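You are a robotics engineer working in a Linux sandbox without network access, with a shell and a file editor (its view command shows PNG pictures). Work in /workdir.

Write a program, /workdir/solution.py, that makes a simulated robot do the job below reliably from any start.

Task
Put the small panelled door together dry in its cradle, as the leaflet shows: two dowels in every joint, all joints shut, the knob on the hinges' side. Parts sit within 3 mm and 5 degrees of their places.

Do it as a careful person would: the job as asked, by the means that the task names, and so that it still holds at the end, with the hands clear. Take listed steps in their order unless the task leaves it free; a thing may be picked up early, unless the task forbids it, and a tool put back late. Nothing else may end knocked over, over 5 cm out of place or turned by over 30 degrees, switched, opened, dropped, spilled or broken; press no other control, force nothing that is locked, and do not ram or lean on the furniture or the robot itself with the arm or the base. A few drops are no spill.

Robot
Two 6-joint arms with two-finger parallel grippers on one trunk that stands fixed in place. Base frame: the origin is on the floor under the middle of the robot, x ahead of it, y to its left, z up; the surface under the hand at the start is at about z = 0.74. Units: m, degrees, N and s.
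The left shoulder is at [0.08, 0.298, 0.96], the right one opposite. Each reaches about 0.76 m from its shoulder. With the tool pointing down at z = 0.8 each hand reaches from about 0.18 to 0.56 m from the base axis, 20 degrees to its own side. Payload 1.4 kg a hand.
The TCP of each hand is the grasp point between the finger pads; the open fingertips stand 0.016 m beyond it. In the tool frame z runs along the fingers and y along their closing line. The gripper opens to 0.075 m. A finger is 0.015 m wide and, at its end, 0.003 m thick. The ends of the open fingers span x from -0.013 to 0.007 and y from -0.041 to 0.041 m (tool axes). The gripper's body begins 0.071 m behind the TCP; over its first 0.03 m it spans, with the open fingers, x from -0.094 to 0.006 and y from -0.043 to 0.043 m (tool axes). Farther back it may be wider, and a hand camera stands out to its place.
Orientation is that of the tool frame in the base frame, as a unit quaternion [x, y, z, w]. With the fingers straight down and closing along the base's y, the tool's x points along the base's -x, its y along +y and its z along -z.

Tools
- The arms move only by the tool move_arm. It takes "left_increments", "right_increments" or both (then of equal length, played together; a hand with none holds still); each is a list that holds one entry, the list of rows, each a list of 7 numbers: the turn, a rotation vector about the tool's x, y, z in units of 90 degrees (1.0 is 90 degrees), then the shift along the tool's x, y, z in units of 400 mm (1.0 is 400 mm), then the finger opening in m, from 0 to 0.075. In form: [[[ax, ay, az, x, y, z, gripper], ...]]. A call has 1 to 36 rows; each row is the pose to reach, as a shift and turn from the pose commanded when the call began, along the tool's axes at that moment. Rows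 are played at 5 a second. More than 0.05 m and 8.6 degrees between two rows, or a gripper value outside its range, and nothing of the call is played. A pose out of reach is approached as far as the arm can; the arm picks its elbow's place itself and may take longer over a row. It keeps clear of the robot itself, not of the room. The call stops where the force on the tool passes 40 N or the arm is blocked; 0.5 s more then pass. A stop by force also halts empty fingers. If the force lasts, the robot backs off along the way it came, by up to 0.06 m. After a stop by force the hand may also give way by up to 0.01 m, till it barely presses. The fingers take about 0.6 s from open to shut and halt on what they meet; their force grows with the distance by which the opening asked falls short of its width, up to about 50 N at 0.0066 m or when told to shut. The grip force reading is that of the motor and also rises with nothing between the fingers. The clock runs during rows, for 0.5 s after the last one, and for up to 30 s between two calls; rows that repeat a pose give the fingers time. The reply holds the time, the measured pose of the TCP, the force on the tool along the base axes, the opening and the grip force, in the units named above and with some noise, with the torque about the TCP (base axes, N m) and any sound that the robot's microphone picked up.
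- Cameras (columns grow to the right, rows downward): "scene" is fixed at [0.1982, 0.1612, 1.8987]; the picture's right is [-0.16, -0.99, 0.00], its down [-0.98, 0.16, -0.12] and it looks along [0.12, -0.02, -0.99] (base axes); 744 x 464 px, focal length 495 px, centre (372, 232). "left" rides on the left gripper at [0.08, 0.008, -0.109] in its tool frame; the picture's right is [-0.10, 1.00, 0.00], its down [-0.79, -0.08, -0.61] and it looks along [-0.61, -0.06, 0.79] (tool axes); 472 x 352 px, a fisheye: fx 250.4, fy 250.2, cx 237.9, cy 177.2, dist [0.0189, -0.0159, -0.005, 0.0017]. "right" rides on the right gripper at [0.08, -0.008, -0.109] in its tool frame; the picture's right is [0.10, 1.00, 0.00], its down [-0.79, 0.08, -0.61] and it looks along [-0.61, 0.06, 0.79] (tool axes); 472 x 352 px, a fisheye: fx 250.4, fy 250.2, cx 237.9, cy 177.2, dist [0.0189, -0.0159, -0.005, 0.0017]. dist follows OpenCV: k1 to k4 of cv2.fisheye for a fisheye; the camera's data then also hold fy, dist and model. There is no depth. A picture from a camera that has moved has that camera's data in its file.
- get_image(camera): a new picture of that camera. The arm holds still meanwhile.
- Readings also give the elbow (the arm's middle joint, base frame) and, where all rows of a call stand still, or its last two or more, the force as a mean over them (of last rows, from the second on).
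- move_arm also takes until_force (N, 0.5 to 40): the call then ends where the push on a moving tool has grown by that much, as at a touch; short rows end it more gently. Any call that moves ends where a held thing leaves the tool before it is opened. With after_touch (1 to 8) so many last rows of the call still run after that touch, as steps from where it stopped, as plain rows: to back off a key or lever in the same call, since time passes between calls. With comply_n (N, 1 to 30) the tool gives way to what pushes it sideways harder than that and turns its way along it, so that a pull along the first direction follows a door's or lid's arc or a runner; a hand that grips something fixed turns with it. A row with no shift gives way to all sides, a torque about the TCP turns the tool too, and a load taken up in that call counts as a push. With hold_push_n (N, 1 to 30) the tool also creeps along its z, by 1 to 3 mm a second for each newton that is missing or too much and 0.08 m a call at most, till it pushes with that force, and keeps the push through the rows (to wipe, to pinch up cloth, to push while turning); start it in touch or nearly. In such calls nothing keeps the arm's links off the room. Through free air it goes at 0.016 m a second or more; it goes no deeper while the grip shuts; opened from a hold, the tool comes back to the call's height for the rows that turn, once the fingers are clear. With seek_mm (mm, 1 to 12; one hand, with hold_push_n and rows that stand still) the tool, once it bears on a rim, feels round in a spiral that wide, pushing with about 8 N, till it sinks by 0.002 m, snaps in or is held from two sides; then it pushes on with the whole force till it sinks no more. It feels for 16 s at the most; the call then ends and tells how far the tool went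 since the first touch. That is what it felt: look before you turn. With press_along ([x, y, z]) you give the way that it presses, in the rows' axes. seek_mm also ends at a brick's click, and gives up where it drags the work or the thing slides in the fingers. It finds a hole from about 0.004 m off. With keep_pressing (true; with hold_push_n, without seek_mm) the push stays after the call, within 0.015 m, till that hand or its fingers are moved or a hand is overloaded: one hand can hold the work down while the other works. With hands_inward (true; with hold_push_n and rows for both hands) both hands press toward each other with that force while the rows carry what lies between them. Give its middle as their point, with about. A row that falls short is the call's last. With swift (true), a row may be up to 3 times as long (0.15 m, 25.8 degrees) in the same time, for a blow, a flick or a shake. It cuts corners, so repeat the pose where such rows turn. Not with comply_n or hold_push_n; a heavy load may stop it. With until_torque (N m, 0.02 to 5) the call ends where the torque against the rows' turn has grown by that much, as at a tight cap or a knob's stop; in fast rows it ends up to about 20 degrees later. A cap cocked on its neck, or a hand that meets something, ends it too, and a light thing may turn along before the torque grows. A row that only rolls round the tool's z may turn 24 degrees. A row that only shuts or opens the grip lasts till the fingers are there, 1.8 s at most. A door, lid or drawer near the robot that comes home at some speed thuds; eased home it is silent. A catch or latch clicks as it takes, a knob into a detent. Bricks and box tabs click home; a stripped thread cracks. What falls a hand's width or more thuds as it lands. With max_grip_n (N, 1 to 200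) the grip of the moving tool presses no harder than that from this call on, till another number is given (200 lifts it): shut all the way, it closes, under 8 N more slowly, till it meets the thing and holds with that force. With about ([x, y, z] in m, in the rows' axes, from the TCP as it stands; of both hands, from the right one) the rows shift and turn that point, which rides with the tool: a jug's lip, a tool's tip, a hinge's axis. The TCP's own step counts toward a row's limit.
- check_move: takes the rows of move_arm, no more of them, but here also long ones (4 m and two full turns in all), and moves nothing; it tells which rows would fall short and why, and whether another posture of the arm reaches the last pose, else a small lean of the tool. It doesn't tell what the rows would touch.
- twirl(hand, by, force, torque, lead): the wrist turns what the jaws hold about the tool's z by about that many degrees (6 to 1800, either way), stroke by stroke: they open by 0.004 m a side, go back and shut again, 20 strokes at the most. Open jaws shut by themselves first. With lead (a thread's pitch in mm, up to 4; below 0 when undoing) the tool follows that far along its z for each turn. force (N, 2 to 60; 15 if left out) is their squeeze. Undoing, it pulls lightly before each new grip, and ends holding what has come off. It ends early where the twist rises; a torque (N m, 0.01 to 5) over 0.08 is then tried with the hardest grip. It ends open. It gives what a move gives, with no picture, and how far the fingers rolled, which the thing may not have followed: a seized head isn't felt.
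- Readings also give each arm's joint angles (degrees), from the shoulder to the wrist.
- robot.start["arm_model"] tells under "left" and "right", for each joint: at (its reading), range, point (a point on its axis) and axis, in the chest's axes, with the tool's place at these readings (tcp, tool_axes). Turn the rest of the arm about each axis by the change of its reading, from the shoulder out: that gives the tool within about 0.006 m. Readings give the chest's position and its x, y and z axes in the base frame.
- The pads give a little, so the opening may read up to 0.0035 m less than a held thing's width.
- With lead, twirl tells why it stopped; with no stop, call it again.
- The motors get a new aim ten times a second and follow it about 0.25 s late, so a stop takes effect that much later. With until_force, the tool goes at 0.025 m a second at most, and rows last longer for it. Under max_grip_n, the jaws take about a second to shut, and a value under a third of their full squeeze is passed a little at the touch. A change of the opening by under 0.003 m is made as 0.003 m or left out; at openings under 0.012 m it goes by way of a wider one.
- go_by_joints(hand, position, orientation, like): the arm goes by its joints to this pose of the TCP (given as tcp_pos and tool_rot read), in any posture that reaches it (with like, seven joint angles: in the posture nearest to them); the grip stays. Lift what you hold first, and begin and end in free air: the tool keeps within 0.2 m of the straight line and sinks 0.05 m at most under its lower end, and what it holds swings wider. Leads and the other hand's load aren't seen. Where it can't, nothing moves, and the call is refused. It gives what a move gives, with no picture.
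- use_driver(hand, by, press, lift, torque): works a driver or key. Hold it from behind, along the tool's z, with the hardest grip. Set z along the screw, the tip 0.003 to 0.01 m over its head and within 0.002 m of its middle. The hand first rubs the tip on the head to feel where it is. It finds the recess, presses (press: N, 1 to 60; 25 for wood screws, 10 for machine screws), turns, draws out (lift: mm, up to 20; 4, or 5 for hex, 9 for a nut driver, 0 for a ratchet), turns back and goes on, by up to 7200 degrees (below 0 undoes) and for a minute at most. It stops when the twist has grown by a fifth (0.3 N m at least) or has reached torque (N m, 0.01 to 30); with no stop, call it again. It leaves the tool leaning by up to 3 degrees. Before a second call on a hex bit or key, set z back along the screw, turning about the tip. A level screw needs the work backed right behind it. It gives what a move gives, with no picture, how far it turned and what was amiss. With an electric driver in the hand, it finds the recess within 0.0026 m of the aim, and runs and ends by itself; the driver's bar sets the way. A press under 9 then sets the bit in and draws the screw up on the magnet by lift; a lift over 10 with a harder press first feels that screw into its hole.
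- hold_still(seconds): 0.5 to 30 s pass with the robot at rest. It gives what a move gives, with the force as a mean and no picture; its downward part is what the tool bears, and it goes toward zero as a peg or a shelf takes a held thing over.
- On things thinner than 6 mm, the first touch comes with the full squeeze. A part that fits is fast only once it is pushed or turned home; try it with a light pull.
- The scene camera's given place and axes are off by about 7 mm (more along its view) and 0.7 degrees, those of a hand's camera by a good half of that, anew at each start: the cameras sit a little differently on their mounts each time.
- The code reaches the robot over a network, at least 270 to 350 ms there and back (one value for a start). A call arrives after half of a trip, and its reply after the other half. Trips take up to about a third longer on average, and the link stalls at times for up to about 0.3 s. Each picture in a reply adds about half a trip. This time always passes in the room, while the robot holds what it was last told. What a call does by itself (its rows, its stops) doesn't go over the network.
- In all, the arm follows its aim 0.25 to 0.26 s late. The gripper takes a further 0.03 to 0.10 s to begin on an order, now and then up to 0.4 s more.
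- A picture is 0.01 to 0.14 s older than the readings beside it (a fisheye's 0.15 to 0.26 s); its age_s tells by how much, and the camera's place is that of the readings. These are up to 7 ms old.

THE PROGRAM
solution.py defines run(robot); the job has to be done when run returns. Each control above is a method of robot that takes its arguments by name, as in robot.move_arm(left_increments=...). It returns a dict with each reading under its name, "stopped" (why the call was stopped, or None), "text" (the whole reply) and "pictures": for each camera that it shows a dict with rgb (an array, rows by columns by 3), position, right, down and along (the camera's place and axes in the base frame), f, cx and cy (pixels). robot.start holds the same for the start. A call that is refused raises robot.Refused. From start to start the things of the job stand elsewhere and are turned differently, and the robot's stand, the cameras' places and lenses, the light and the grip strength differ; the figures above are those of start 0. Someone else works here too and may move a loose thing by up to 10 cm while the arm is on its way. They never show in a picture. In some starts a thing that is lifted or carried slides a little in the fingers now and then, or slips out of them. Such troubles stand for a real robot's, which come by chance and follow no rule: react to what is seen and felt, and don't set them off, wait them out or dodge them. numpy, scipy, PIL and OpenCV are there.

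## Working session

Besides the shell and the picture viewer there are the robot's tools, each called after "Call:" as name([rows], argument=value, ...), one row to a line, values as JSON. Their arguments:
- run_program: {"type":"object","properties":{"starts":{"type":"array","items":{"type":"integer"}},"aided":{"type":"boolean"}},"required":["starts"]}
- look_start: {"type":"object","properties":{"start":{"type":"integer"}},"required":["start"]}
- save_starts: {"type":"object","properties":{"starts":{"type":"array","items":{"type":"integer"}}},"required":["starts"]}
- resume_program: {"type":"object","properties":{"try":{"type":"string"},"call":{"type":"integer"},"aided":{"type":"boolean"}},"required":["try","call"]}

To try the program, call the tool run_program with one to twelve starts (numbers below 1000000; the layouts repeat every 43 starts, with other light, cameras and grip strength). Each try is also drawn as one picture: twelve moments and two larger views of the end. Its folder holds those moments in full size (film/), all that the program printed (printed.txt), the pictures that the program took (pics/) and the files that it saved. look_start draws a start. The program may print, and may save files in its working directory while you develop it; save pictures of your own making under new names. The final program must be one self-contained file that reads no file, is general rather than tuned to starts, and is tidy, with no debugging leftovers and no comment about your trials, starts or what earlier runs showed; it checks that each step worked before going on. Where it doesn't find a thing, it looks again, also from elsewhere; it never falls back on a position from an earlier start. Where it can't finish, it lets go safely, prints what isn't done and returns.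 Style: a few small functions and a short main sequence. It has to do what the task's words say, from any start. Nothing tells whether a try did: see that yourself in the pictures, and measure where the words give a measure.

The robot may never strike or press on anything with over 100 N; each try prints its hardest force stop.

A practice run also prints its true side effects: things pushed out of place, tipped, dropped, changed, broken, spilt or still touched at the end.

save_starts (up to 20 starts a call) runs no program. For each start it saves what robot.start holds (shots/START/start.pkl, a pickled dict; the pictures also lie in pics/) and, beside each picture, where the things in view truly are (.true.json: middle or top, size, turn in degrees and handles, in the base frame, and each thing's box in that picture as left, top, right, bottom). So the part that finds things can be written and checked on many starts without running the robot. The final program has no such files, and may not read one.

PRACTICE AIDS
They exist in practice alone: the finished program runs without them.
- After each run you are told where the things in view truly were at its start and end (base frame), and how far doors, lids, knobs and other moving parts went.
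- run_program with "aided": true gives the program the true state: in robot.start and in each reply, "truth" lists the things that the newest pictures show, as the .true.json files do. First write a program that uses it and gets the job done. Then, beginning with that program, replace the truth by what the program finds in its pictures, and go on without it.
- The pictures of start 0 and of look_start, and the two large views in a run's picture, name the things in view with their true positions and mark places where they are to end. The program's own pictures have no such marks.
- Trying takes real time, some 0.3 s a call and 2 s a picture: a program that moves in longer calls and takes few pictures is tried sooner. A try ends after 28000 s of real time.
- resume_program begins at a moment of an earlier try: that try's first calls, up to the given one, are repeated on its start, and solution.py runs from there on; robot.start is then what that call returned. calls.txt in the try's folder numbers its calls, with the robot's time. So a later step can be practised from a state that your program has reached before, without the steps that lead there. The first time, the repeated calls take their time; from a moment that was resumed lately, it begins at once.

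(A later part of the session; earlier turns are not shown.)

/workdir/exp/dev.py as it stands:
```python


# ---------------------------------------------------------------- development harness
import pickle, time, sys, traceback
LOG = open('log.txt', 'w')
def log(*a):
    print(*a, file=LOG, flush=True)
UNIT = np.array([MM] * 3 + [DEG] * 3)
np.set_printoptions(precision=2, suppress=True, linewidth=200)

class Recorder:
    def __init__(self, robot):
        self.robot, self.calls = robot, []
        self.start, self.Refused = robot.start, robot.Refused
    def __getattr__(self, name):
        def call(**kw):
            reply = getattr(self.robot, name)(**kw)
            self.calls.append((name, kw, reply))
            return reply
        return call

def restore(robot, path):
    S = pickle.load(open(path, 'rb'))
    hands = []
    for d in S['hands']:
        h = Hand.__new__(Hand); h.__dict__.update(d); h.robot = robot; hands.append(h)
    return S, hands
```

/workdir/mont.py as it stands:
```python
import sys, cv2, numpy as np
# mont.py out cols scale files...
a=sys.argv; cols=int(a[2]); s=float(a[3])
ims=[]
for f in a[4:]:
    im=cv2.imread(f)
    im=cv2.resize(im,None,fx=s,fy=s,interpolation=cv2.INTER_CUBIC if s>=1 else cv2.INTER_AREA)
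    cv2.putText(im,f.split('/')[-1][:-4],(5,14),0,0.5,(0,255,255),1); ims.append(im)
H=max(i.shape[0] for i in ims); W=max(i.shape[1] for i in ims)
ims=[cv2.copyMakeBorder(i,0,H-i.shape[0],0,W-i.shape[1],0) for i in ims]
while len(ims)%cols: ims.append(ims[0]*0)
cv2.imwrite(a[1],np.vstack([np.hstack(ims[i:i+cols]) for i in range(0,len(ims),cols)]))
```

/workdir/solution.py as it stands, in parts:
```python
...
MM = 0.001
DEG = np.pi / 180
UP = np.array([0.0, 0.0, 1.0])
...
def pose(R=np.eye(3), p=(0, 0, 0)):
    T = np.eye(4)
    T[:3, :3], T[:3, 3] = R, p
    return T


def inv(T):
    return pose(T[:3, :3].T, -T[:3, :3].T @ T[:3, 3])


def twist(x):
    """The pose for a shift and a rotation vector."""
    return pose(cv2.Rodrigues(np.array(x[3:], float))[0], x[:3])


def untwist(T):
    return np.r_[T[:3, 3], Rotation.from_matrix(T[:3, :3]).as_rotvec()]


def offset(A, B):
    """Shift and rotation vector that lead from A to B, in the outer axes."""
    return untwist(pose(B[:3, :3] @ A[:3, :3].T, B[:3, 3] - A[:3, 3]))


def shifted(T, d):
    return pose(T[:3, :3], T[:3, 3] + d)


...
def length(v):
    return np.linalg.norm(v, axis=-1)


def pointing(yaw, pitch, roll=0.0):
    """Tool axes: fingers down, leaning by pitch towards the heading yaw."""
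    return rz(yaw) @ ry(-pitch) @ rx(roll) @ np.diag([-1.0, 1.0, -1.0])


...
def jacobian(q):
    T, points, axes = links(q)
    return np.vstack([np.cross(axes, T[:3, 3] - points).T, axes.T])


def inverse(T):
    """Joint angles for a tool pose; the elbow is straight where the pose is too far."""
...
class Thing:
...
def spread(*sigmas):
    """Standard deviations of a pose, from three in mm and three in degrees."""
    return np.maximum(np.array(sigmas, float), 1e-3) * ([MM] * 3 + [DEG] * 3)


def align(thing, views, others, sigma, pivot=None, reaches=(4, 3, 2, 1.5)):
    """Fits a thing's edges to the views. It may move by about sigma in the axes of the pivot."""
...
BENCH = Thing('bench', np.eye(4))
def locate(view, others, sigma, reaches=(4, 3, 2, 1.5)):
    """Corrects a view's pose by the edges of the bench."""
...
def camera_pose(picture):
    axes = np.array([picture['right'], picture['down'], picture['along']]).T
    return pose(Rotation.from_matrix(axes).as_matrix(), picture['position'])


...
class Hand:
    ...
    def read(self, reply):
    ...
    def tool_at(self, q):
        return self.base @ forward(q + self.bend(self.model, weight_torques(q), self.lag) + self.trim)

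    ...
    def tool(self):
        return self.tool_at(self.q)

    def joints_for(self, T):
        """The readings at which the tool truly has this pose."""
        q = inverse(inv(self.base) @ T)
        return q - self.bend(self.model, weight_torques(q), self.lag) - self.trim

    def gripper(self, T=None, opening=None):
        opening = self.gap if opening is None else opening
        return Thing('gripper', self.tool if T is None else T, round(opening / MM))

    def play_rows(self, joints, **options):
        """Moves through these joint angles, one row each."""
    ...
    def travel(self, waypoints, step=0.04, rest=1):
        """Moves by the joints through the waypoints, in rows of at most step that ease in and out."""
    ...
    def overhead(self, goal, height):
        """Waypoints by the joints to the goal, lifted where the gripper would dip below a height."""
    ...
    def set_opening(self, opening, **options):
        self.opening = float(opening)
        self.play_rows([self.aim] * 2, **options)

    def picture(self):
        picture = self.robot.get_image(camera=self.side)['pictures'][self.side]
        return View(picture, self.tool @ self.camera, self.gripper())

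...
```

```bash
cd /workdir; cat > exp/e2.py <<'E'

def run(robot):
    S, (L, R) = restore(robot, '/workdir/runs/009_start0/state.pkl')
    T = pose(pointing(0, 25 * DEG), (0, 0.011, 0.11))
    L.travel(L.overhead(L.joints_for(shifted(T, 0.09 * UP)), 0.165))
    L.travel([L.joints_for(T)], step=0.02, rest=2)
    q0, data = L.aim, []
    for k in range(8):
        r = robot.hold_still(seconds=0.5); L.read(r)
        log(r['left_tcp_pos'], r['left_tool_rot'], r['left_joint angles'], r['left_elbow'], L.q / DEG, L.force)
    for k in range(3):
        p = robot.get_image(camera='left')['pictures']['left']
        log([list(p[k]) for k in ('position', 'right', 'down', 'along')])
    for a in np.r_[np.arange(0, 1.21, 0.06)]:
        L.play_rows([q0 + a * DEG * np.array([1, -1, 1, 1, 1, 1])])
        r = L.reply
        p = robot.get_image(camera='left')['pictures']['left']
        qc = inverse(inv(L.foot) @ camera_pose(p) @ inv(L.mount))
        log('%.2f' % a, (L.q - q0) / DEG, (qc - q0) / DEG, r['left_joint angles'])
    log(r['text'])
E
cat src/[a-w]_*.py exp/dev.py exp/e2.py > solution.py
```

```text
(no output)
```

Call:
resume_program(try="009_start0", call=41)

```text
start 0: the program ran to its end; ended at 152 s after 55 calls; force stops 0; side effects: none; picture: runs/011_start0/film.png
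truly, at the start (base frame, m): knob stile middle [0.335, -0.048, 0.762], turned -89.0 degrees; end rail middle [0.374, 0.313, 0.795], turned -98.0 degrees; twin-grooved rail middle [0.335, 0.171, 0.795], turned 97.0 degrees; end rail middle [0.413, 0.66, 0.795], turned -166.0 degrees; plywood door panel middle [0.315, 0.563, 0.806], turned -69.0 degrees; plywood door panel middle [0.357, 0.45, 0.806], turned -69.0 degrees; fluted dowel middle [0.255, 0.01, 0.76], turned 90.0 degrees; fluted dowel middle [0.267, 0.124, 0.76], turned 43.0 degrees; fluted dowel middle [0.36, 0.123, 0.76], turned -177.0 degrees; fluted dowel middle [0.588, -0.182, 0.76], turned 179.0 degrees; fluted dowel middle [0.458, -0.045, 0.76], turned 120.0 degrees; fluted dowel middle [0.395, 0.084, 0.76], turned -167.0 degrees; fluted dowel middle [0.375, 0.195, 0.76], turned -150.0 degrees; fluted dowel middle [0.265, 0.047, 0.76], turned 160.0 degrees; fluted dowel middle [0.42, 0.004, 0.76], turned 122.0 degrees; fluted dowel middle [0.32, -0.271, 0.76], turned -129.0 degrees
truly, at the end (base frame, m): knob stile middle [0.335, -0.048, 0.762], turned -89.0 degrees; end rail middle [0.374, 0.313, 0.795], turned -98.0 degrees; twin-grooved rail middle [0.335, 0.171, 0.795], turned 97.0 degrees; end rail middle [0.413, 0.66, 0.795], turned -166.0 degrees; plywood door panel middle [0.315, 0.563, 0.806], turned -69.0 degrees; plywood door panel middle [0.357, 0.45, 0.806], turned -69.0 degrees; fluted dowel middle [0.36, 0.123, 0.76], turned -177.0 degrees; fluted dowel middle [0.588, -0.182, 0.76], turned 179.0 degrees; fluted dowel middle [0.458, -0.045, 0.76], turned 120.0 degrees; fluted dowel middle [0.395, 0.084, 0.76], turned -167.0 degrees; fluted dowel middle [0.375, 0.195, 0.76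], turned -150.0 degrees; fluted dowel middle [0.42, 0.004, 0.76], turned 122.0 degrees; fluted dowel middle [0.32, -0.271, 0.76], turned -129.0 degrees; fluted dowel middle [0.594, 0.194, 0.76], turned -54.0 degrees; fluted dowel middle [0.388, -0.226, 0.76], turned -106.0 degrees; hinge stile middle [0.495, 0.22, 0.762], turned -90.0 degrees
```

```bash
cd /workdir; cat runs/011_start0/log.txt | sed 's/np.float64//g'
```

```text
[0.4966, 0.2313, 0.8551] [-0.009, 0.975, -0.024, 0.223] [8.5, 28.4, 0.0, 99.2, 26.6, 91.3, 9.3] [0.2039, 0.2779, 1.1919] [ -8.5   28.35   9.25 -63.49   1.26   9.27] [0.1 0.2 0.1]
[0.4966, 0.2312, 0.855] [-0.009, 0.975, -0.024, 0.222] [8.5, 28.4, 0.0, 99.2, 26.6, 91.3, 9.3] [0.2039, 0.2779, 1.1919] [ -8.5   28.45   9.1  -63.32   1.25   9.28] [0.1 0.3 0.7]
[0.4965, 0.2312, 0.8549] [-0.009, 0.975, -0.024, 0.222] [8.5, 28.4, 0.0, 99.2, 26.6, 91.3, 9.3] [0.2039, 0.2779, 1.1919] [ -8.51  28.43   9.15 -63.35   1.25   9.28] [-0.1  0.3  0.5]
[0.4965, 0.2312, 0.8549] [-0.009, 0.975, -0.024, 0.222] [8.5, 28.4, 0.0, 99.2, 26.6, 91.3, 9.3] [0.2039, 0.2779, 1.1919] [ -8.51  28.43   9.15 -63.35   1.25   9.28] [-0.4  0.4  0.8]
[0.4965, 0.2312, 0.8548] [-0.009, 0.975, -0.024, 0.222] [8.5, 28.4, 0.0, 99.2, 26.6, 91.3, 9.3] [0.2039, 0.2779, 1.1919] [ -8.51  28.44   9.16 -63.37   1.25   9.28] [-0.2  0.8  0.1]
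[0.4964, 0.2312, 0.8548] [-0.009, 0.975, -0.024, 0.222] [8.5, 28.4, 0.0, 99.2, 26.6, 91.3, 9.3] [0.2039, 0.2779, 1.1919] [ -8.51  28.42   9.19 -63.38   1.25   9.28] [0.4 0.8 0.6]
[0.4964, 0.2312, 0.8547] [-0.009, 0.975, -0.024, 0.222] [8.5, 28.4, 0.0, 99.2, 26.6, 91.3, 9.3] [0.2039, 0.2779, 1.1919] [ -8.51  28.43   9.2  -63.4    1.25   9.28] [0.3 0.5 0.5]
[0.4963, 0.2312, 0.8546] [-0.009, 0.975, -0.024, 0.222] [8.5, 28.4, 0.0, 99.2, 26.6, 91.3, 9.3] [0.2039, 0.2779, 1.1919] [ -8.51  28.42   9.24 -63.43   1.25   9.28] [0.4 0.2 0.4]
[[(0.3769), (0.2415), (0.9178)], [(0.0792), (0.9968), (-0.0082)], [(0.4461), (-0.0281), (0.8945)], [(0.8914), (-0.0745), (-0.4469)]]
[[(0.3769), (0.2415), (0.9178)], [(0.0792), (0.9968), (-0.0082)], [(0.4461), (-0.0281), (0.8945)], [(0.8914), (-0.0745), (-0.4469)]]
[[(0.3769), (0.2415), (0.9178)], [(0.0792), (0.9968), (-0.0081)], [(0.4462), (-0.0281), (0.8945)], [(0.8914), (-0.0745), (-0.447)]]
0.00 [ 0.09 -0.4  -0.27  0.6  -0.4  -0.14] [ 0.1  -0.26 -0.36  0.58 -0.43 -0.11] [8.5, 28.4, 0.0, 99.2, 26.6, 91.3, 9.3]
0.06 [ 0.31 -0.37 -0.38  0.67 -0.47 -0.23] [ 0.1  -0.29 -0.29  0.57 -0.43 -0.12] [8.4, 28.4, 0.0, 99.3, 26.6, 91.3, 9.3]
0.12 [ 0.27 -0.3   0.06  0.39 -0.51 -0.29] [ 0.18 -0.28  0.11  0.3  -0.43 -0.12] [8.4, 28.4, 0.0, 99.7, 26.3, 91.3, 9.3]
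0.18 [ 0.2  -0.34  0.08  0.37  0.03 -0.11] [ 0.18 -0.28  0.11  0.26 -0.04 -0.04] [8.5, 28.4, 0.0, 99.7, 26.3, 91.7, 9.4]
0.24 [ 0.31 -0.33  0.35  0.19 -0.01 -0.09] [ 0.29 -0.25  0.36  0.08 -0.07 -0.07] [8.4, 28.4, 0.0, 100.0, 26.1, 91.7, 9.3]
0.30 [ 0.29 -0.3   0.35  0.28  0.01  0.04] [ 0.3  -0.29  0.43  0.11 -0.06  0.13] [8.4, 28.4, 0.0, 100.1, 26.1, 91.7, 9.5]
0.36 [ 0.34 -0.38  0.66  0.09  0.12  0.09] [ 0.35 -0.31  0.61  0.09 -0.05  0.14] [8.3, 28.4, 0.0, 100.3, 26.1, 91.7, 9.5]
0.42 [ 0.5  -0.4   0.76  0.1  -0.03  0.19] [ 0.46 -0.27  0.59  0.18 -0.05  0.23] [8.2, 28.4, 0.0, 100.2, 26.2, 91.7, 9.6]
0.48 [ 0.6  -0.35  0.6   0.22 -0.07  0.11] [ 0.54 -0.26  0.58  0.18 -0.06  0.21] [8.1, 28.4, 0.0, 100.2, 26.2, 91.6, 9.6]
0.54 [ 0.59 -0.45  0.65  0.33  0.4   0.13] [ 0.6  -0.28  0.58  0.36  0.3   0.23] [8.0, 28.3, 0.0, 100.2, 26.4, 92.0, 9.6]
0.60 [ 0.58 -0.43  0.58  0.51  0.55  0.34] [ 0.63 -0.33  0.64  0.36  0.35  0.34] [8.1, 28.3, 0.0, 100.2, 26.4, 92.2, 9.8]
0.66 [ 0.61 -0.42  0.67  0.39  0.43  0.34] [ 0.63 -0.33  0.64  0.36  0.35  0.35] [8.0, 28.4, 0.0, 100.2, 26.4, 92.1, 9.8]
0.72 [ 0.74 -0.39  0.62  0.41  0.39  0.33] [ 0.75 -0.33  0.69  0.32  0.35  0.41] [7.9, 28.4, 0.0, 100.2, 26.4, 92.1, 9.9]
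0.78 [ 0.86 -0.37  0.5   0.63  0.49  0.43] [ 0.89 -0.31  0.67  0.46  0.33  0.42] [7.8, 28.3, 0.0, 100.2, 26.5, 92.1, 9.8]
0.84 [ 0.91 -0.39  0.61  0.78  0.48  0.62] [ 0.89 -0.36  0.7   0.59  0.37  0.62] [7.7, 28.3, 0.0, 100.3, 26.6, 92.1, 10.0]
0.90 [ 1.   -0.4   0.64  0.75  0.45  0.54] [ 1.01 -0.38  0.74  0.6   0.36  0.59] [7.6, 28.3, 0.0, 100.3, 26.6, 92.1, 10.0]
0.96 [ 1.03 -0.37  0.66  0.9   0.9   0.64] [ 1.07 -0.32  0.75  0.69  0.71  0.66] [7.6, 28.3, 0.0, 100.4, 26.7, 92.5, 10.1]
1.02 [ 1.14 -0.44  0.92  0.71  0.77  0.68] [ 1.18 -0.35  0.84  0.72  0.72  0.64] [7.5, 28.3, 0.0, 100.5, 26.7, 92.4, 10.1]
1.08 [ 1.19 -0.4   0.87  0.94  0.74  0.76] [ 1.16 -0.37  0.89  0.87  0.71  0.86] [7.5, 28.3, 0.0, 100.5, 26.9, 92.5, 10.3]
1.14 [ 1.29 -0.41  0.83  1.1   0.71  0.79] [ 1.25 -0.36  0.9   0.94  0.71  0.88] [7.4, 28.3, 0.0, 100.5, 27.0, 92.4, 10.3]
1.20 [ 1.37 -0.59  1.06  0.95  0.83  0.79] [ 1.4  -0.46  0.97  0.93  0.71  0.85] [7.3, 28.1, 0.0, 100.6, 27.0, 92.4, 10.3]
time: 151.5
left_tcp_pos: [0.4888, 0.2446, 0.8489]
left_tool_rot: [-0.03, 0.977, -0.011, 0.211]
left_wrist_force: [1.3, -0.4, -0.3]
left_torque: [0.0, 0.03, -0.03]
left_opening: 0.0297
left_grasp_force: 0.1
left_joint angles: [7.3, 28.1, 0.0, 100.6, 27.0, 92.4, 10.3]
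left_elbow: [0.203, 0.2819, 1.193]
right_tcp_pos: [0.139, -0.4912, 0.9997]
right_tool_rot: [0.499, 0.867, -0.003, -0.003]
right_wrist_force: [0.6, -0.6, 0.7]
right_torque: [-0.02, 0.03, 0.0]
right_opening: 0.075
right_grasp_force: 0.0
right_joint angles: [-65.9, -4.5, 0.0, 104.5, 80.1, 90.4, -6.0]
right_elbow: [0.0601, -0.2991, 1.223]
left joints allow a turn about the tool's z of: [130.0, -110.0]
chest position: [0.0, 0.0, 0.9601]
chest axes: [[1.0, 0.0, 0.0], [0.0, 1.0, 0.0], [0.0, 0.0, 1.0]]
```

```bash
cd /workdir; cat >> exp/dev.py <<'E'

def line_to(h, T, step=0.004, rest=1, **opt):
    A = h.tool_at(h.aim)
    d = offset(A, T)
    n = int(max(length(d[:3]) / step, length(d[3:]) / (2 * DEG))) + 1
    qs = [h.joints_for(pose(twist(d * k / n)[:3, :3] @ A[:3, :3], A[:3, 3] + d[:3] * k / n)) for k in range(1, n + 1)]
    h.play_rows(qs + [qs[-1]] * rest, **opt)

def nudge(h, d, n=1, rest=1, **opt):
    line_to(h, shifted(h.tool_at(h.aim), np.array(d, float)), step=length(d) / n + 1e-9, rest=rest, **opt)

def settle(h, T, tol=0.4 * MM, tries=6):
    for k in range(tries):
        e = offset(h.tool, T)
        log('  settle', e / UNIT)
        if length(e[:3]) < tol:
            break
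        h.play_rows([h.aim + 0.8 * (h.joints_for(T) - h.q)] * 2)

def show(h, what=''):
    log(what, 'tool', offset(pose(pointing(0, 25 * DEG)), h.tool) / UNIT, 'aim-tool', (h.tool_at(h.aim) - h.tool)[:3, 3] / MM, 'F', h.force, 'gap %.1f' % (h.gap / MM),
        h.reply[h.side + '_grasp_force'], h.reply['stopped'])
E
cat > exp/e3.py <<'E'

def run(robot):
    S, (L, R) = restore(robot, '/workdir/runs/009_start0/state.pkl')
    Rt = pointing(0, 25 * DEG)
    dowel = Thing('dowel', pose(p=(0.0987, -0.0264, 0.02)))
    G = pose(Rt, dowel.at + 0.012 * UP - Rt @ (0, 0, 0.009))
    L.opening = 0.03
    L.travel(L.overhead(L.joints_for(shifted(G, 0.15 * UP)), 0.165))
    line_to(L, shifted(G, 0.03 * UP), step=0.02)
    settle(L, shifted(G, 0.03 * UP))
    v = L.picture(); show(L)
    f = align(dowel, [v], [BENCH], spread(4, 4, 0, 0, 0, 0), reaches=(8, 6, 4, 3, 2)); log('dowel', f.T[:3, 3] / MM, f.support)
    G = shifted(G, f.T[:3, 3] - dowel.at); dowel.T = f.T
    nudge(L, G[:3, 3] - L.tool[:3, 3], 10); settle(L, G)
    v = L.picture(); show(L)
    f = align(dowel, [v], [BENCH], spread(4, 4, 0, 0, 0, 0), reaches=(8, 6, 4, 3, 2)); log('dowel', f.T[:3, 3] / MM, f.support)
    L.set_opening(0); show(L, 'shut')
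    v = L.picture()
    nudge(L, 0.06 * UP, 6); show(L, 'lifted')
    v = L.picture()
    P = shifted(G, np.array([0, 0.011, 0.02 + 0.045 + 0.008]) - dowel.at)
    line_to(L, P, step=0.01); settle(L, P); show(L, 'hover')
    v = L.picture()
    held = Thing('dowel', L.tool @ inv(G) @ dowel.T)
    fit = locate(v, [held], spread(2, 2, 2, .4, .4, .4)); log('locate', fit.support, untwist(fit.T) / UNIT)
    held.T = inv(fit.T) @ held.T
    f = align(held, [v], [], spread(2, 2, 2, 2, 2, 0), reaches=(8, 6, 4, 3, 2)); log('held', untwist(held.T) / UNIT, untwist(f.T) / UNIT, f.support, f.samples)
    pickle.dump(dict(hands=[{k: v for k, v in h.__dict__.items() if k not in ('robot', 'reply')} for h in (L, R)], held=held.T, v=dict(rgb=v.rgb, T=v.T, focal=v.focal, centre=v.centre, fisheye=v.fisheye, gripper=v.gripper and (v.gripper.T, v.gripper.opening))), open('state.pkl', 'wb'))
E
cat src/[a-w]_*.py exp/dev.py exp/e3.py > solution.py
```

```text
(no output)
```

Call:
resume_program(try="009_start0", call=41)

```text
start 0: the program ran to its end; ended at 136 s after 24 calls; force stops 0; side effects: door dowel is still touched; picture: runs/012_start0/film.png
truly, at the start (base frame, m): knob stile middle [0.335, -0.048, 0.762], turned -89.0 degrees; end rail middle [0.374, 0.313, 0.795], turned -98.0 degrees; twin-grooved rail middle [0.335, 0.171, 0.795], turned 97.0 degrees; end rail middle [0.413, 0.66, 0.795], turned -166.0 degrees; plywood door panel middle [0.315, 0.563, 0.806], turned -69.0 degrees; plywood door panel middle [0.357, 0.45, 0.806], turned -69.0 degrees; fluted dowel middle [0.255, 0.01, 0.76], turned 90.0 degrees; fluted dowel middle [0.267, 0.124, 0.76], turned 43.0 degrees; fluted dowel middle [0.36, 0.123, 0.76], turned -177.0 degrees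; fluted dowel middle [0.588, -0.182, 0.76], turned 179.0 degrees; fluted dowel middle [0.458, -0.045, 0.76], turned 120.0 degrees; fluted dowel middle [0.395, 0.084, 0.76], turned -167.0 degrees; fluted dowel middle [0.375, 0.195, 0.76], turned -150.0 degrees; fluted dowel middle [0.265, 0.047, 0.76], turned 160.0 degrees; fluted dowel middle [0.42, 0.004, 0.76], turned 122.0 degrees; fluted dowel middle [0.32, -0.271, 0.76], turned -129.0 degrees
truly, at the end (base frame, m): knob stile middle [0.335, -0.048, 0.762], turned -89.0 degrees; end rail middle [0.374, 0.313, 0.795], turned -98.0 degrees; twin-grooved rail middle [0.335, 0.171, 0.795], turned 97.0 degrees; end rail middle [0.413, 0.66, 0.795], turned -166.0 degrees; plywood door panel middle [0.315, 0.563, 0.806], turned -69.0 degrees; plywood door panel middle [0.357, 0.45, 0.806], turned -69.0 degrees; fluted dowel middle [0.36, 0.123, 0.76], turned -177.0 degrees; fluted dowel middle [0.588, -0.182, 0.76], turned 179.0 degrees; fluted dowel middle [0.458, -0.045, 0.76], turned 120.0 degrees; fluted dowel middle [0.395, 0.084, 0.76], turned -167.0 degrees; fluted dowel middle [0.375, 0.195, 0.76], turned -150.0 degrees; fluted dowel middle [0.42, 0.004, 0.76], turned 122.0 degrees; fluted dowel middle [0.32, -0.271, 0.76], turned -129.0 degrees; fluted dowel middle [0.493, 0.231, 0.815], turned -53.0 degrees; fluted dowel middle [0.388, -0.226, 0.76], turned -106.0 degrees; hinge stile middle [0.495, 0.22, 0.762], turned -90.0 degrees
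```

```bash
cd /workdir; cat runs/012_start0/log.txt; ls runs/012_start0/pics/*.png | tail -5; python3 mont.py v/m.png 3 1.3 $(ls runs/012_start0/pics/*left.png | tail -5)
```

```text
  settle [-1.32 -0.01 -3.34  0.33  0.13  0.22]
  settle [ 0.27 -0.13  0.18  0.04 -0.08 -0.07]
 tool [ 94.63 -26.27  69.98  -0.04   0.08   0.07] aim-tool [-1.04 -0.01 -2.58] F [ 4.8 -2.   0.2] gap 29.7 0.1 None
dowel [ 99.62 -27.84  20.  ] 0.8471991168691757
  settle [ 1.92  0.21 -0.39  0.03 -0.06 -0.07]
  settle [ 0.98 -0.48  1.   -0.05 -0.07 -0.17]
  settle [-0.94  0.4  -0.09  0.04  0.18 -0.18]
  settle [-0.76  0.03  0.06 -0.17  0.09  0.26]
  settle [ 0.74 -0.35  1.23 -0.14 -0.24  0.03]
  settle [ 0.73 -0.3   0.53 -0.15 -0.37  0.03]
 tool [ 95.62 -27.72  38.05   0.09   0.05  -0.1 ] aim-tool [ 0.5  -0.07  1.06] F [-0.3  0.1 -0.1] gap 29.7 0.1 None
dowel [100.23 -27.    20.  ] 0.8085106382978723
shut tool [ 96.12 -27.79  39.21   0.06  -0.06  -0.03] aim-tool [ 0.01 -0.07 -0.13] F [-1.2  0.3 -0.5] gap 8.5 49.7 None
lifted tool [ 93.97 -26.9   93.16   0.17   0.5   -0.02] aim-tool [ 2.15 -1.02  5.86] F [ 5.1 -0.8 -0.8] gap 8.5 50.6 None
  settle [ 1.22  0.02  3.   -0.42 -0.55 -0.34]
  settle [ 0.4  -1.04  1.66 -0.1  -0.44 -0.16]
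  settle [-0.69 -0.33  0.5  -0.15 -0.1   0.13]
  settle [-0.94 -0.   -1.71  0.18  0.37  0.12]
  settle [-0.36  0.41 -1.51  0.1   0.19  0.2 ]
  settle [ 0.92  0.1  -0.35  0.09  0.12  0.2 ]
hover tool [-4.59 10.89 93.76 -0.16 -0.05  0.04] aim-tool [ 0.36 -0.29  0.35] F [-0.7  0.1 -0.2] gap 8.5 49.9 None
locate 0.8504086610801093 [-0.3  -0.79  0.54 -0.15  0.09  0.06]
held [-0.59 11.44 73.09 -0.01 -0.14 -0.02] [ 0.17 11.42 74.89 -0.58  0.52 -0.02] 0.9259259259259259 27
runs/012_start0/pics/061_left.png
runs/012_start0/pics/071_left.png
runs/012_start0/pics/073_left.png
runs/012_start0/pics/075_left.png
runs/012_start0/pics/085_left.png
```

View /workdir/v/m.png

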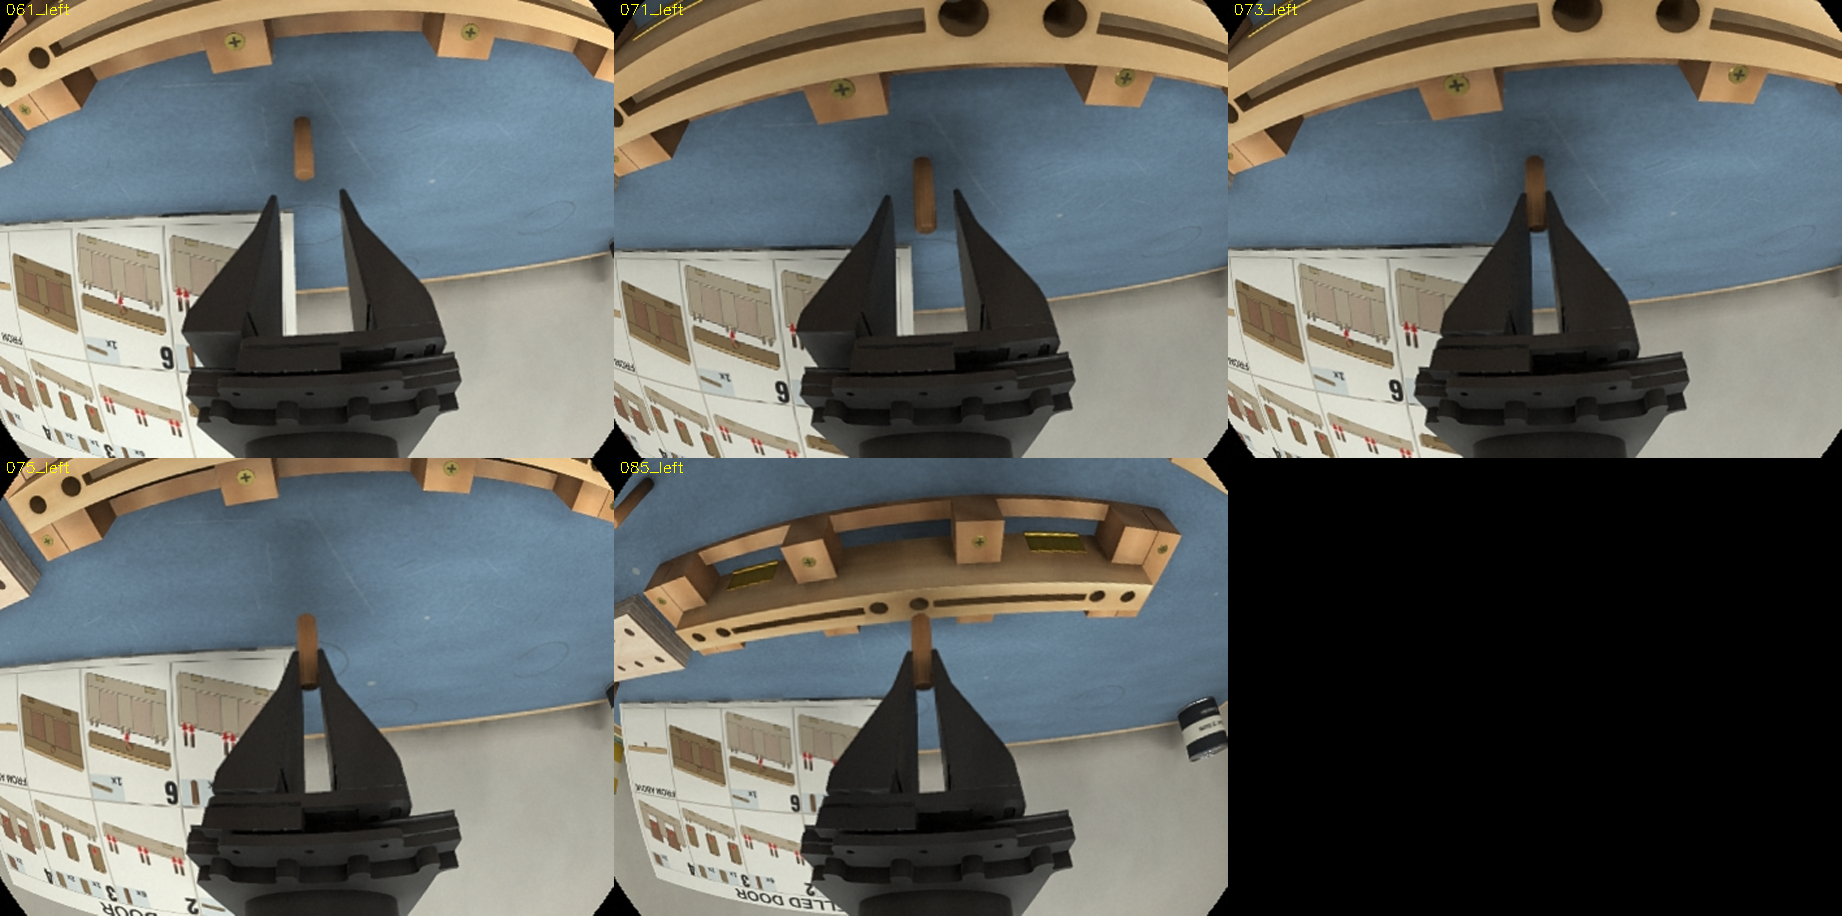

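```bash
cd /workdir; tail -2 runs/012_start0/calls.txt; cat > exp/e4.py <<'E'

def run(robot):
    S, (L, R) = restore(robot, '/workdir/runs/012_start0/state.pkl')
    L.read(robot.hold_still(seconds=0.5)); show(L)
    for k in range(9):
        nudge(L, -0.002 * UP, 2, rest=3); show(L, k)
    v = L.picture()
    r = robot.move_arm(left_increments=[[[0, 0, 0, 0, 0, 0, 0.0]] * 5], hold_push_n=15, seek_mm=4, press_along=list(-L.tool[2, :3]))
    L.read(r); show(L, 'seek'); log(r['text'])
    v = L.picture()
    L.read(robot.hold_still(seconds=0.5)); show(L)
    L.set_opening(0.02); show(L, 'open')
    v = L.picture()
    nudge(L, 0.02 * UP, 5, rest=3); show(L, 'up')
    v = L.picture()
E
cat src/[a-w]_*.py exp/dev.py exp/e4.py > solution.py
```

```text
64 135.6 s move_arm
65 136.0 s get_image
```

Call:
resume_program(try="012_start0", call=65)

```text
start 0: the program ran to its end; ended at 180 s after 18 calls; force stops 0; side effects: none; picture: runs/013_start0/film.png
truly, at the start (base frame, m): knob stile middle [0.335, -0.048, 0.762], turned -89.0 degrees; end rail middle [0.374, 0.313, 0.795], turned -98.0 degrees; twin-grooved rail middle [0.335, 0.171, 0.795], turned 97.0 degrees; end rail middle [0.413, 0.66, 0.795], turned -166.0 degrees; plywood door panel middle [0.315, 0.563, 0.806], turned -69.0 degrees; plywood door panel middle [0.357, 0.45, 0.806], turned -69.0 degrees; fluted dowel middle [0.255, 0.01, 0.76], turned 90.0 degrees; fluted dowel middle [0.267, 0.124, 0.76], turned 43.0 degrees; fluted dowel middle [0.36, 0.123, 0.76], turned -177.0 degrees; fluted dowel middle [0.588, -0.182, 0.76], turned 179.0 degrees; fluted dowel middle [0.458, -0.045, 0.76], turned 120.0 degrees; fluted dowel middle [0.395, 0.084, 0.76], turned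 -167.0 degrees; fluted dowel middle [0.375, 0.195, 0.76], turned -150.0 degrees; fluted dowel middle [0.265, 0.047, 0.76], turned 160.0 degrees; fluted dowel middle [0.42, 0.004, 0.76], turned 122.0 degrees; fluted dowel middle [0.32, -0.271, 0.76], turned -129.0 degrees
truly, at the end (base frame, m): knob stile middle [0.335, -0.048, 0.762], turned -89.0 degrees; end rail middle [0.374, 0.313, 0.795], turned -98.0 degrees; twin-grooved rail middle [0.335, 0.171, 0.795], turned 97.0 degrees; end rail middle [0.413, 0.66, 0.795], turned -166.0 degrees; plywood door panel middle [0.315, 0.563, 0.806], turned -69.0 degrees; plywood door panel middle [0.357, 0.45, 0.806], turned -69.0 degrees; fluted dowel middle [0.36, 0.123, 0.76], turned -177.0 degrees; fluted dowel middle [0.588, -0.182, 0.76], turned 179.0 degrees; fluted dowel middle [0.458, -0.045, 0.76], turned 120.0 degrees; fluted dowel middle [0.395, 0.084, 0.76], turned -167.0 degrees; fluted dowel middle [0.375, 0.195, 0.76], turned -150.0 degrees; fluted dowel middle [0.42, 0.004, 0.76], turned 122.0 degrees; fluted dowel middle [0.32, -0.271, 0.76], turned -129.0 degrees; fluted dowel middle [0.495, 0.231, 0.798], turned -50.0 degrees; fluted dowel middle [0.388, -0.226, 0.76], turned -106.0 degrees; hinge stile middle [0.495, 0.22, 0.762], turned -90.0 degrees
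```

```bash
cd /workdir; cat runs/013_start0/log.txt | grep -v '^right\|^chest'; cat > cr.py <<'E'
import sys,cv2,numpy as np
# cr.py x0 y0 x1 y1 scale cols files... -> v/m.png
x0,y0,x1,y1=map(int,sys.argv[1:5]); s=float(sys.argv[5]); cols=int(sys.argv[6])
ims=[]
for f in sys.argv[7:]:
    i=cv2.resize(cv2.imread(f)[y0:y1,x0:x1],None,fx=s,fy=s,interpolation=cv2.INTER_CUBIC)
    cv2.putText(i,f.split('/')[-1][:-4],(2,12),0,.45,(0,255,255),1); ims.append(i)
while len(ims)%cols: ims.append(ims[0]*0)
cv2.imwrite('/workdir/v/m.png',np.vstack([np.hstack(ims[i:i+cols]) for i in range(0,len(ims),cols)]))
E
python3 cr.py 190 90 290 200 3 4 $(ls runs/013_start0/pics/*left.png | tail -4)
```

```text
 tool [-4.85 10.95 93.47 -0.11 -0.03  0.04] aim-tool [ 0.56 -0.49  0.64] F [-0.6 -1.1  0. ] gap 8.5 50.5 None
0 tool [-4.48 11.32 93.32 -0.16 -0.12  0.05] aim-tool [-0.07 -0.82 -1.29] F [ 0.1 -0.7  0.6] gap 8.5 49.7 None
1 tool [-3.97 10.82 92.8  -0.19 -0.36  0.04] aim-tool [-0.71 -0.16 -2.84] F [0.1 0.3 0.1] gap 8.5 50.3 None
2 tool [-3.86 11.08 90.57 -0.2  -0.26  0.13] aim-tool [-0.96 -0.48 -2.6 ] F [0.5 0.1 0. ] gap 8.5 50.1 None
3 tool [-4.63 10.96 88.08 -0.2  -0.37  0.05] aim-tool [-0.32 -0.22 -2.17] F [0.3 0.2 0.4] gap 8.5 49.9 None
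4 tool [-4.35 11.14 87.08 -0.21 -0.37  0.13] aim-tool [-0.76 -0.45 -3.22] F [-1.2  0.3  0.5] gap 8.5 49.9 None
5 tool [-4.7  10.89 85.   -0.19 -0.26  0.05] aim-tool [-0.52  0.01 -3.2 ] F [1.3 0.2 0.8] gap 8.5 49.9 None
6 tool [-4.41 10.86 84.29 -0.2  -0.37  0.05] aim-tool [-0.96  0.08 -4.55] F [ 0.1  0.6 -0.1] gap 8.5 49.8 None
7 tool [-3.96 10.47 80.78 -0.26 -0.49  0.05] aim-tool [-1.52  0.76 -3.1 ] F [1.3 0.6 0.4] gap 8.5 49.7 None
8 tool [-3.96 10.47 80.68 -0.26 -0.49  0.05] aim-tool [-1.66  0.82 -5.05] F [0.  0.3 1.8] gap 8.5 49.7 None
seek tool [-3.78 11.76 74.8  -0.28 -2.45  0.19] aim-tool [-1.93 -0.95  0.75] F [-4.7 -0.5  9.3] gap 8.5 49.7 None
time: 172.5
left_tcp_pos: [0.4923, 0.2325, 0.816]
left_tool_rot: [-0.012, 0.97, -0.023, 0.243]
left_wrist_force: [-4.7, -0.5, 9.3]
left_mean force: [-3.86, 0.35, 10.05]
left_torque: [0.07, 0.0, 0.02]
left_opening: 0.0085
left_grasp_force: 49.7
left_joint angles: [8.6, 30.1, 0.0, 107.4, 14.3, 91.9, 9.7]
left_elbow: [0.2111, 0.2771, 1.188]
left joints allow a turn about the tool's z of: [130.0, -110.0]
the left tool went since the first touch: [0.0004, -0.0001, -0.0048]
 tool [-3.78 11.76 74.8  -0.28 -2.45  0.19] aim-tool [-1.93 -0.95  0.75] F [-4.6 -0.4  9.4] gap 8.5 49.0 None
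open tool [-7.41 12.91 62.18 -0.07 -0.75  0.38] aim-tool [ 1.75 -2.21 13.46] F [-0.6 -0.2  4.4] gap 19.6 0.1 None
up tool [-14.19  15.26  69.16   0.15   0.97   0.45] aim-tool [ 8.58 -4.15 26.39] F [-0.1 -0.4 -0.4] gap 19.6 0.1 None
```

View /workdir/v/m.png

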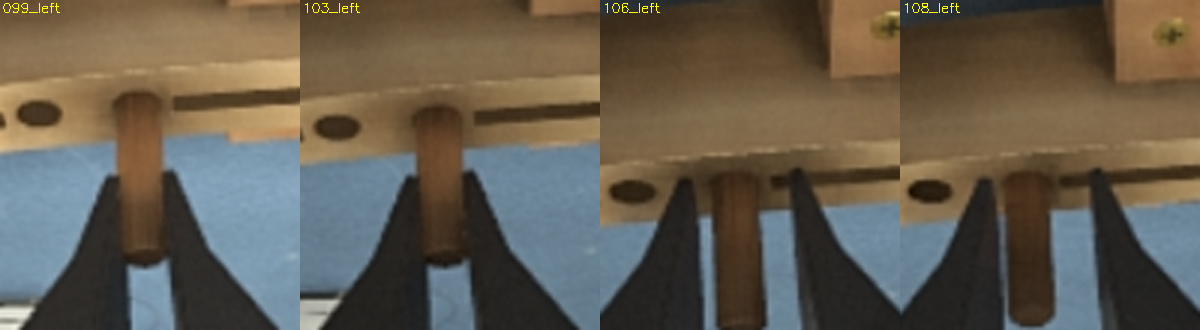

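```bash
cd /workdir; cat > exp/e5.py <<'E'

def run(robot):
    S, (L, R) = restore(robot, '/workdir/runs/012_start0/state.pkl')
    L.read(robot.hold_still(seconds=0.5)); show(L)
    T0 = L.tool
    data = []
    nudge(L, -0.016 * UP, 16, rest=3); show(L)
    T0[:2, 3] = L.tool[:2, 3]
    try:
      for k in range(22):
        goal = T0.copy(); goal[2, 3] = L.tool[2, 3] - 0.002
        step = L.joints_for(goal) - L.q
        L.play_rows([L.aim + step * s for s in (0.5, 1, 1, 1)]); show(L, k)
        tau = jacobian(L.q).T @ np.r_[L.force, L.reply['left_torque']]
        log('     lag', (L.aim - L.q) / DEG, 'tau', tau)
        data.append((L.aim, L.q, L.force, L.reply['left_torque']))
        if k % 5 == 4: L.picture()
        if L.force[2] > 36: break
    except Trouble as e:
        log(e, L.reply['text'])
    L.picture()
    pickle.dump(data, open('d.pkl', 'wb'))
E
cat src/[a-w]_*.py exp/dev.py exp/e5.py > solution.py
```

```text
(no output)
```

Call:
resume_program(try="012_start0", call=65)

```text
start 0: the program ran to its end; ended at 182 s after 29 calls; force stops 0; side effects: door dowel is still touched; picture: runs/014_start0/film.png
truly, at the start (base frame, m): knob stile middle [0.335, -0.048, 0.762], turned -89.0 degrees; end rail middle [0.374, 0.313, 0.795], turned -98.0 degrees; twin-grooved rail middle [0.335, 0.171, 0.795], turned 97.0 degrees; end rail middle [0.413, 0.66, 0.795], turned -166.0 degrees; plywood door panel middle [0.315, 0.563, 0.806], turned -69.0 degrees; plywood door panel middle [0.357, 0.45, 0.806], turned -69.0 degrees; fluted dowel middle [0.255, 0.01, 0.76], turned 90.0 degrees; fluted dowel middle [0.267, 0.124, 0.76], turned 43.0 degrees; fluted dowel middle [0.36, 0.123, 0.76], turned -177.0 degrees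; fluted dowel middle [0.588, -0.182, 0.76], turned 179.0 degrees; fluted dowel middle [0.458, -0.045, 0.76], turned 120.0 degrees; fluted dowel middle [0.395, 0.084, 0.76], turned -167.0 degrees; fluted dowel middle [0.375, 0.195, 0.76], turned -150.0 degrees; fluted dowel middle [0.265, 0.047, 0.76], turned 160.0 degrees; fluted dowel middle [0.42, 0.004, 0.76], turned 122.0 degrees; fluted dowel middle [0.32, -0.271, 0.76], turned -129.0 degrees
truly, at the end (base frame, m): knob stile middle [0.335, -0.048, 0.762], turned -89.0 degrees; end rail middle [0.374, 0.313, 0.795], turned -98.0 degrees; twin-grooved rail middle [0.335, 0.171, 0.795], turned 97.0 degrees; end rail middle [0.413, 0.66, 0.795], turned -166.0 degrees; plywood door panel middle [0.315, 0.563, 0.806], turned -69.0 degrees; plywood door panel middle [0.357, 0.45, 0.806], turned -69.0 degrees; fluted dowel middle [0.36, 0.123, 0.76], turned -177.0 degrees; fluted dowel middle [0.588, -0.182, 0.76], turned 179.0 degrees; fluted dowel middle [0.458, -0.045, 0.76], turned 120.0 degrees; fluted dowel middle [0.395, 0.084, 0.76], turned -167.0 degrees; fluted dowel middle [0.375, 0.195, 0.76], turned -150.0 degrees; fluted dowel middle [0.42, 0.004, 0.76], turned 122.0 degrees; fluted dowel middle [0.32, -0.271, 0.76], turned -129.0 degrees; fluted dowel middle [0.496, 0.231, 0.798], turned -50.0 degrees; fluted dowel middle [0.388, -0.226, 0.76], turned -106.0 degrees; hinge stile middle [0.495, 0.22, 0.762], turned -90.0 degrees
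```

```bash
cd /workdir; cat runs/014_start0/log.txt | grep -v '^right\|^chest'; python3 cr.py 190 90 290 200 3 5 $(ls runs/014_start0/pics/*left.png | tail -5)
```

```text
 tool [-4.71 10.86 93.67 -0.12 -0.04  0.04] aim-tool [ 0.46 -0.39  0.44] F [-1.8  0.1  0. ] gap 8.5 50.1 None
 tool [-4.55 10.69 81.7  -0.23 -0.28  0.04] aim-tool [ 0.07  0.13 -3.61] F [ 0.1 -0.3  1.1] gap 8.5 50.0 None
0 tool [-3.93 10.11 80.69 -0.26 -0.39  0.06] aim-tool [-0.7   0.89 -4.67] F [-0.7  0.3  1.6] gap 8.5 50.1 None
     lag [ 0.03  0.76 -0.16  0.    0.21  0.  ] tau [ 0.05 -0.56 -0.17  0.08  0.01 -0.04]
1 tool [-3.21 10.9  80.66 -0.21 -0.18  0.15] aim-tool [-2.08  0.27 -6.65] F [-0.5  0.   2.6] gap 8.5 50.1 None
     lag [-0.11  0.84  0.21 -0.3   0.25 -0.03] tau [-0.02 -1.02 -0.55 -0.05 -0.01  0.01]
2 tool [-3.56 10.45 80.41 -0.12 -0.26  0.  ] aim-tool [-3.39  0.71 -8.49] F [0.2 0.3 3.8] gap 8.5 49.9 None
     lag [-0.04  0.99  0.37 -0.31  0.17  0.04] tau [ 0.12 -1.53 -1.05 -0.21  0.04 -0.03]
3 tool [-3.92 10.86 80.17 -0.15 -0.36  0.16] aim-tool [ -4.26   0.52 -10.31] F [-1.3 -0.5  4. ] gap 8.5 49.7 None
     lag [-0.07  1.29  0.27 -0.14  0.12 -0.1 ] tau [-0.33 -1.46 -0.65  0.06 -0.14  0.01]
4 tool [-3.9  10.66 80.07 -0.13 -0.36  0.09] aim-tool [ -5.09   0.72 -12.25] F [0.1 0.4 5.1] gap 8.5 49.9 None
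     lag [-0.05  1.59  0.2  -0.01  0.07 -0.1 ] tau [ 0.2  -2.06 -1.38 -0.28  0.07  0.01]
5 tool [-3.77 10.58 80.03 -0.12 -0.29  0.08] aim-tool [ -5.95   0.92 -14.19] F [-2.1  0.8  4.4] gap 8.5 49.8 None
     lag [-0.03  1.82  0.28 -0.07  0.04 -0.15] tau [ 0.15 -1.5  -0.41  0.25  0.04 -0.07]
6 tool [-3.57 10.52 79.89 -0.1  -0.06  0.08] aim-tool [ -7.05   1.21 -16.03] F [-1.5  0.9  5.1] gap 8.5 49.7 None
     lag [-0.02  1.85  0.71 -0.5   0.04 -0.19] tau [ 0.28 -1.86 -0.79  0.1   0.08 -0.04]
7 tool [-3.38 10.64 79.32 -0.12 -0.26  0.09] aim-tool [ -8.65   1.26 -17.51] F [-1.3 -0.3  6.6] gap 8.5 49.7 None
     lag [-0.03  1.94  0.89 -0.46 -0.02 -0.21] tau [-0.22 -2.47 -1.29 -0.03 -0.12  0.03]
8 tool [-3.65 10.39 77.32 -0.12 -0.48  0.09] aim-tool [ -9.77   1.78 -17.49] F [-0.3  0.5  6.3] gap 8.5 50.2 None
     lag [ 0.05  2.05  0.6   0.2  -0.13 -0.29] tau [ 0.18 -2.51 -1.56 -0.26  0.06 -0.03]
9 tool [-3.25 10.63 77.1  -0.07 -0.18  0.03] aim-tool [-11.1    1.87 -19.21] F [-2.2  0.   7.1] gap 8.5 49.9 None
     lag [ 0.03  2.1   0.96 -0.08 -0.1  -0.2 ] tau [-0.15 -2.6  -1.14  0.1  -0.05  0.  ]
10 tool [-3.32 10.73 76.93 -0.05 -0.27 -0.05] aim-tool [-12.75   1.91 -21.06] F [-0.7  0.8  9.3] gap 8.5 50.1 None
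     lag [ 0.04  2.23  1.18 -0.12 -0.14 -0.04] tau [ 0.27 -3.69 -2.23 -0.34  0.09 -0.05]
11 tool [-3.54 10.6  76.82 -0.05 -0.26 -0.05] aim-tool [-14.03   2.14 -22.93] F [-2.2  0.2  9.4] gap 8.5 50.0 None
     lag [ 0.07  2.39  1.35 -0.2  -0.19  0.06] tau [-0.09 -3.56 -1.78 -0.05 -0.04 -0.01]
12 tool [-3.77 11.26 76.67 -0.12 -0.38  0.02] aim-tool [-15.1    1.54 -24.76] F [-1.6 -0.5 10.1] gap 8.5 50.1 None
     lag [-0.05  2.7   1.26 -0.03 -0.11  0.17] tau [-0.37 -3.9  -2.18 -0.22 -0.17  0.01]
13 tool [-3.78 11.34 76.57 -0.12 -0.38  0.03] aim-tool [-16.14   0.97 -26.63] F [-1.5  0.  10.3] gap 8.5 50.3 None
     lag [-0.15  3.01  1.16  0.14 -0.1   0.29] tau [-0.11 -3.99 -2.25 -0.24 -0.03 -0.01]
14 tool [-3.84 11.   76.28 -0.1  -0.38 -0.06] aim-tool [-17.09   0.92 -28.3 ] F [-2.7  0.7 11. ] gap 8.5 49.9 None
     lag [-0.16  3.31  1.05  0.35 -0.09  0.45] tau [ 0.12 -4.09 -1.96  0.02  0.05 -0.03]
15 tool [-3.62 10.46 76.1  -0.13 -0.38 -0.  ] aim-tool [-18.28   1.4  -30.06] F [-4.   1.1 11.3] gap 8.5 49.4 None
     lag [-0.1   3.55  1.03  0.5  -0.15  0.41] tau [ 0.18 -4.12 -1.64  0.23  0.08 -0.06]
16 tool [-3.33 10.43 76.1  -0.06 -0.18  0.  ] aim-tool [-19.61   1.6  -31.95] F [-3.9  1.5 12.4] gap 8.5 50.1 None
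     lag [-0.06  3.64  1.4   0.18 -0.25  0.45] tau [ 0.31 -4.49 -1.86  0.26  0.13 -0.13]
17 tool [-3.34 10.36 76.   -0.07 -0.18 -0.  ] aim-tool [-21.14   2.04 -33.76] F [-2.7  0.2 12.9] gap 8.5 50.3 None
     lag [-0.01  3.71  1.76 -0.09 -0.31  0.47] tau [-0.12 -4.88 -2.49 -0.09 -0.05 -0.02]
18 tool [-3.43 10.81 75.23 -0.13 -0.28  0.08] aim-tool [-22.76   1.98 -34.92] F [-2.   0.6 13.9] gap 8.5 49.7 None
     lag [-0.08  3.8   1.87  0.03 -0.25  0.46] tau [ 0.09 -5.4  -3.02 -0.33  0.04 -0.05]
19 tool [-3.63 10.66 75.1  -0.15 -0.38  0.07] aim-tool [-24.01   2.15 -36.72] F [-3.1  0.7 13.3] gap 8.5 50.4 None
     lag [-0.07  4.07  1.84  0.18 -0.3   0.44] tau [ 0.09 -4.98 -2.43 -0.02  0.02 -0.02]
20 tool [-4.05 10.52 74.51 -0.17 -0.37  0.29] aim-tool [-24.85   2.26 -38.03] F [-3.3  0.5 14.2] gap 8.5 49.6 None
     lag [-0.01  4.35  1.68  0.43 -0.51  0.18] tau [-0.04 -5.35 -2.64 -0.07 -0.02 -0.04]
21 tool [-3.73 10.6  73.35 -0.14 -0.27  0.22] aim-tool [-25.98   2.43 -38.77] F [-4.   1.  14.6] gap 8.5 49.6 None
     lag [-0.01  4.43  1.7   0.58 -0.56  0.05] tau [ 0.18 -5.42 -2.48  0.07  0.07 -0.02]
```

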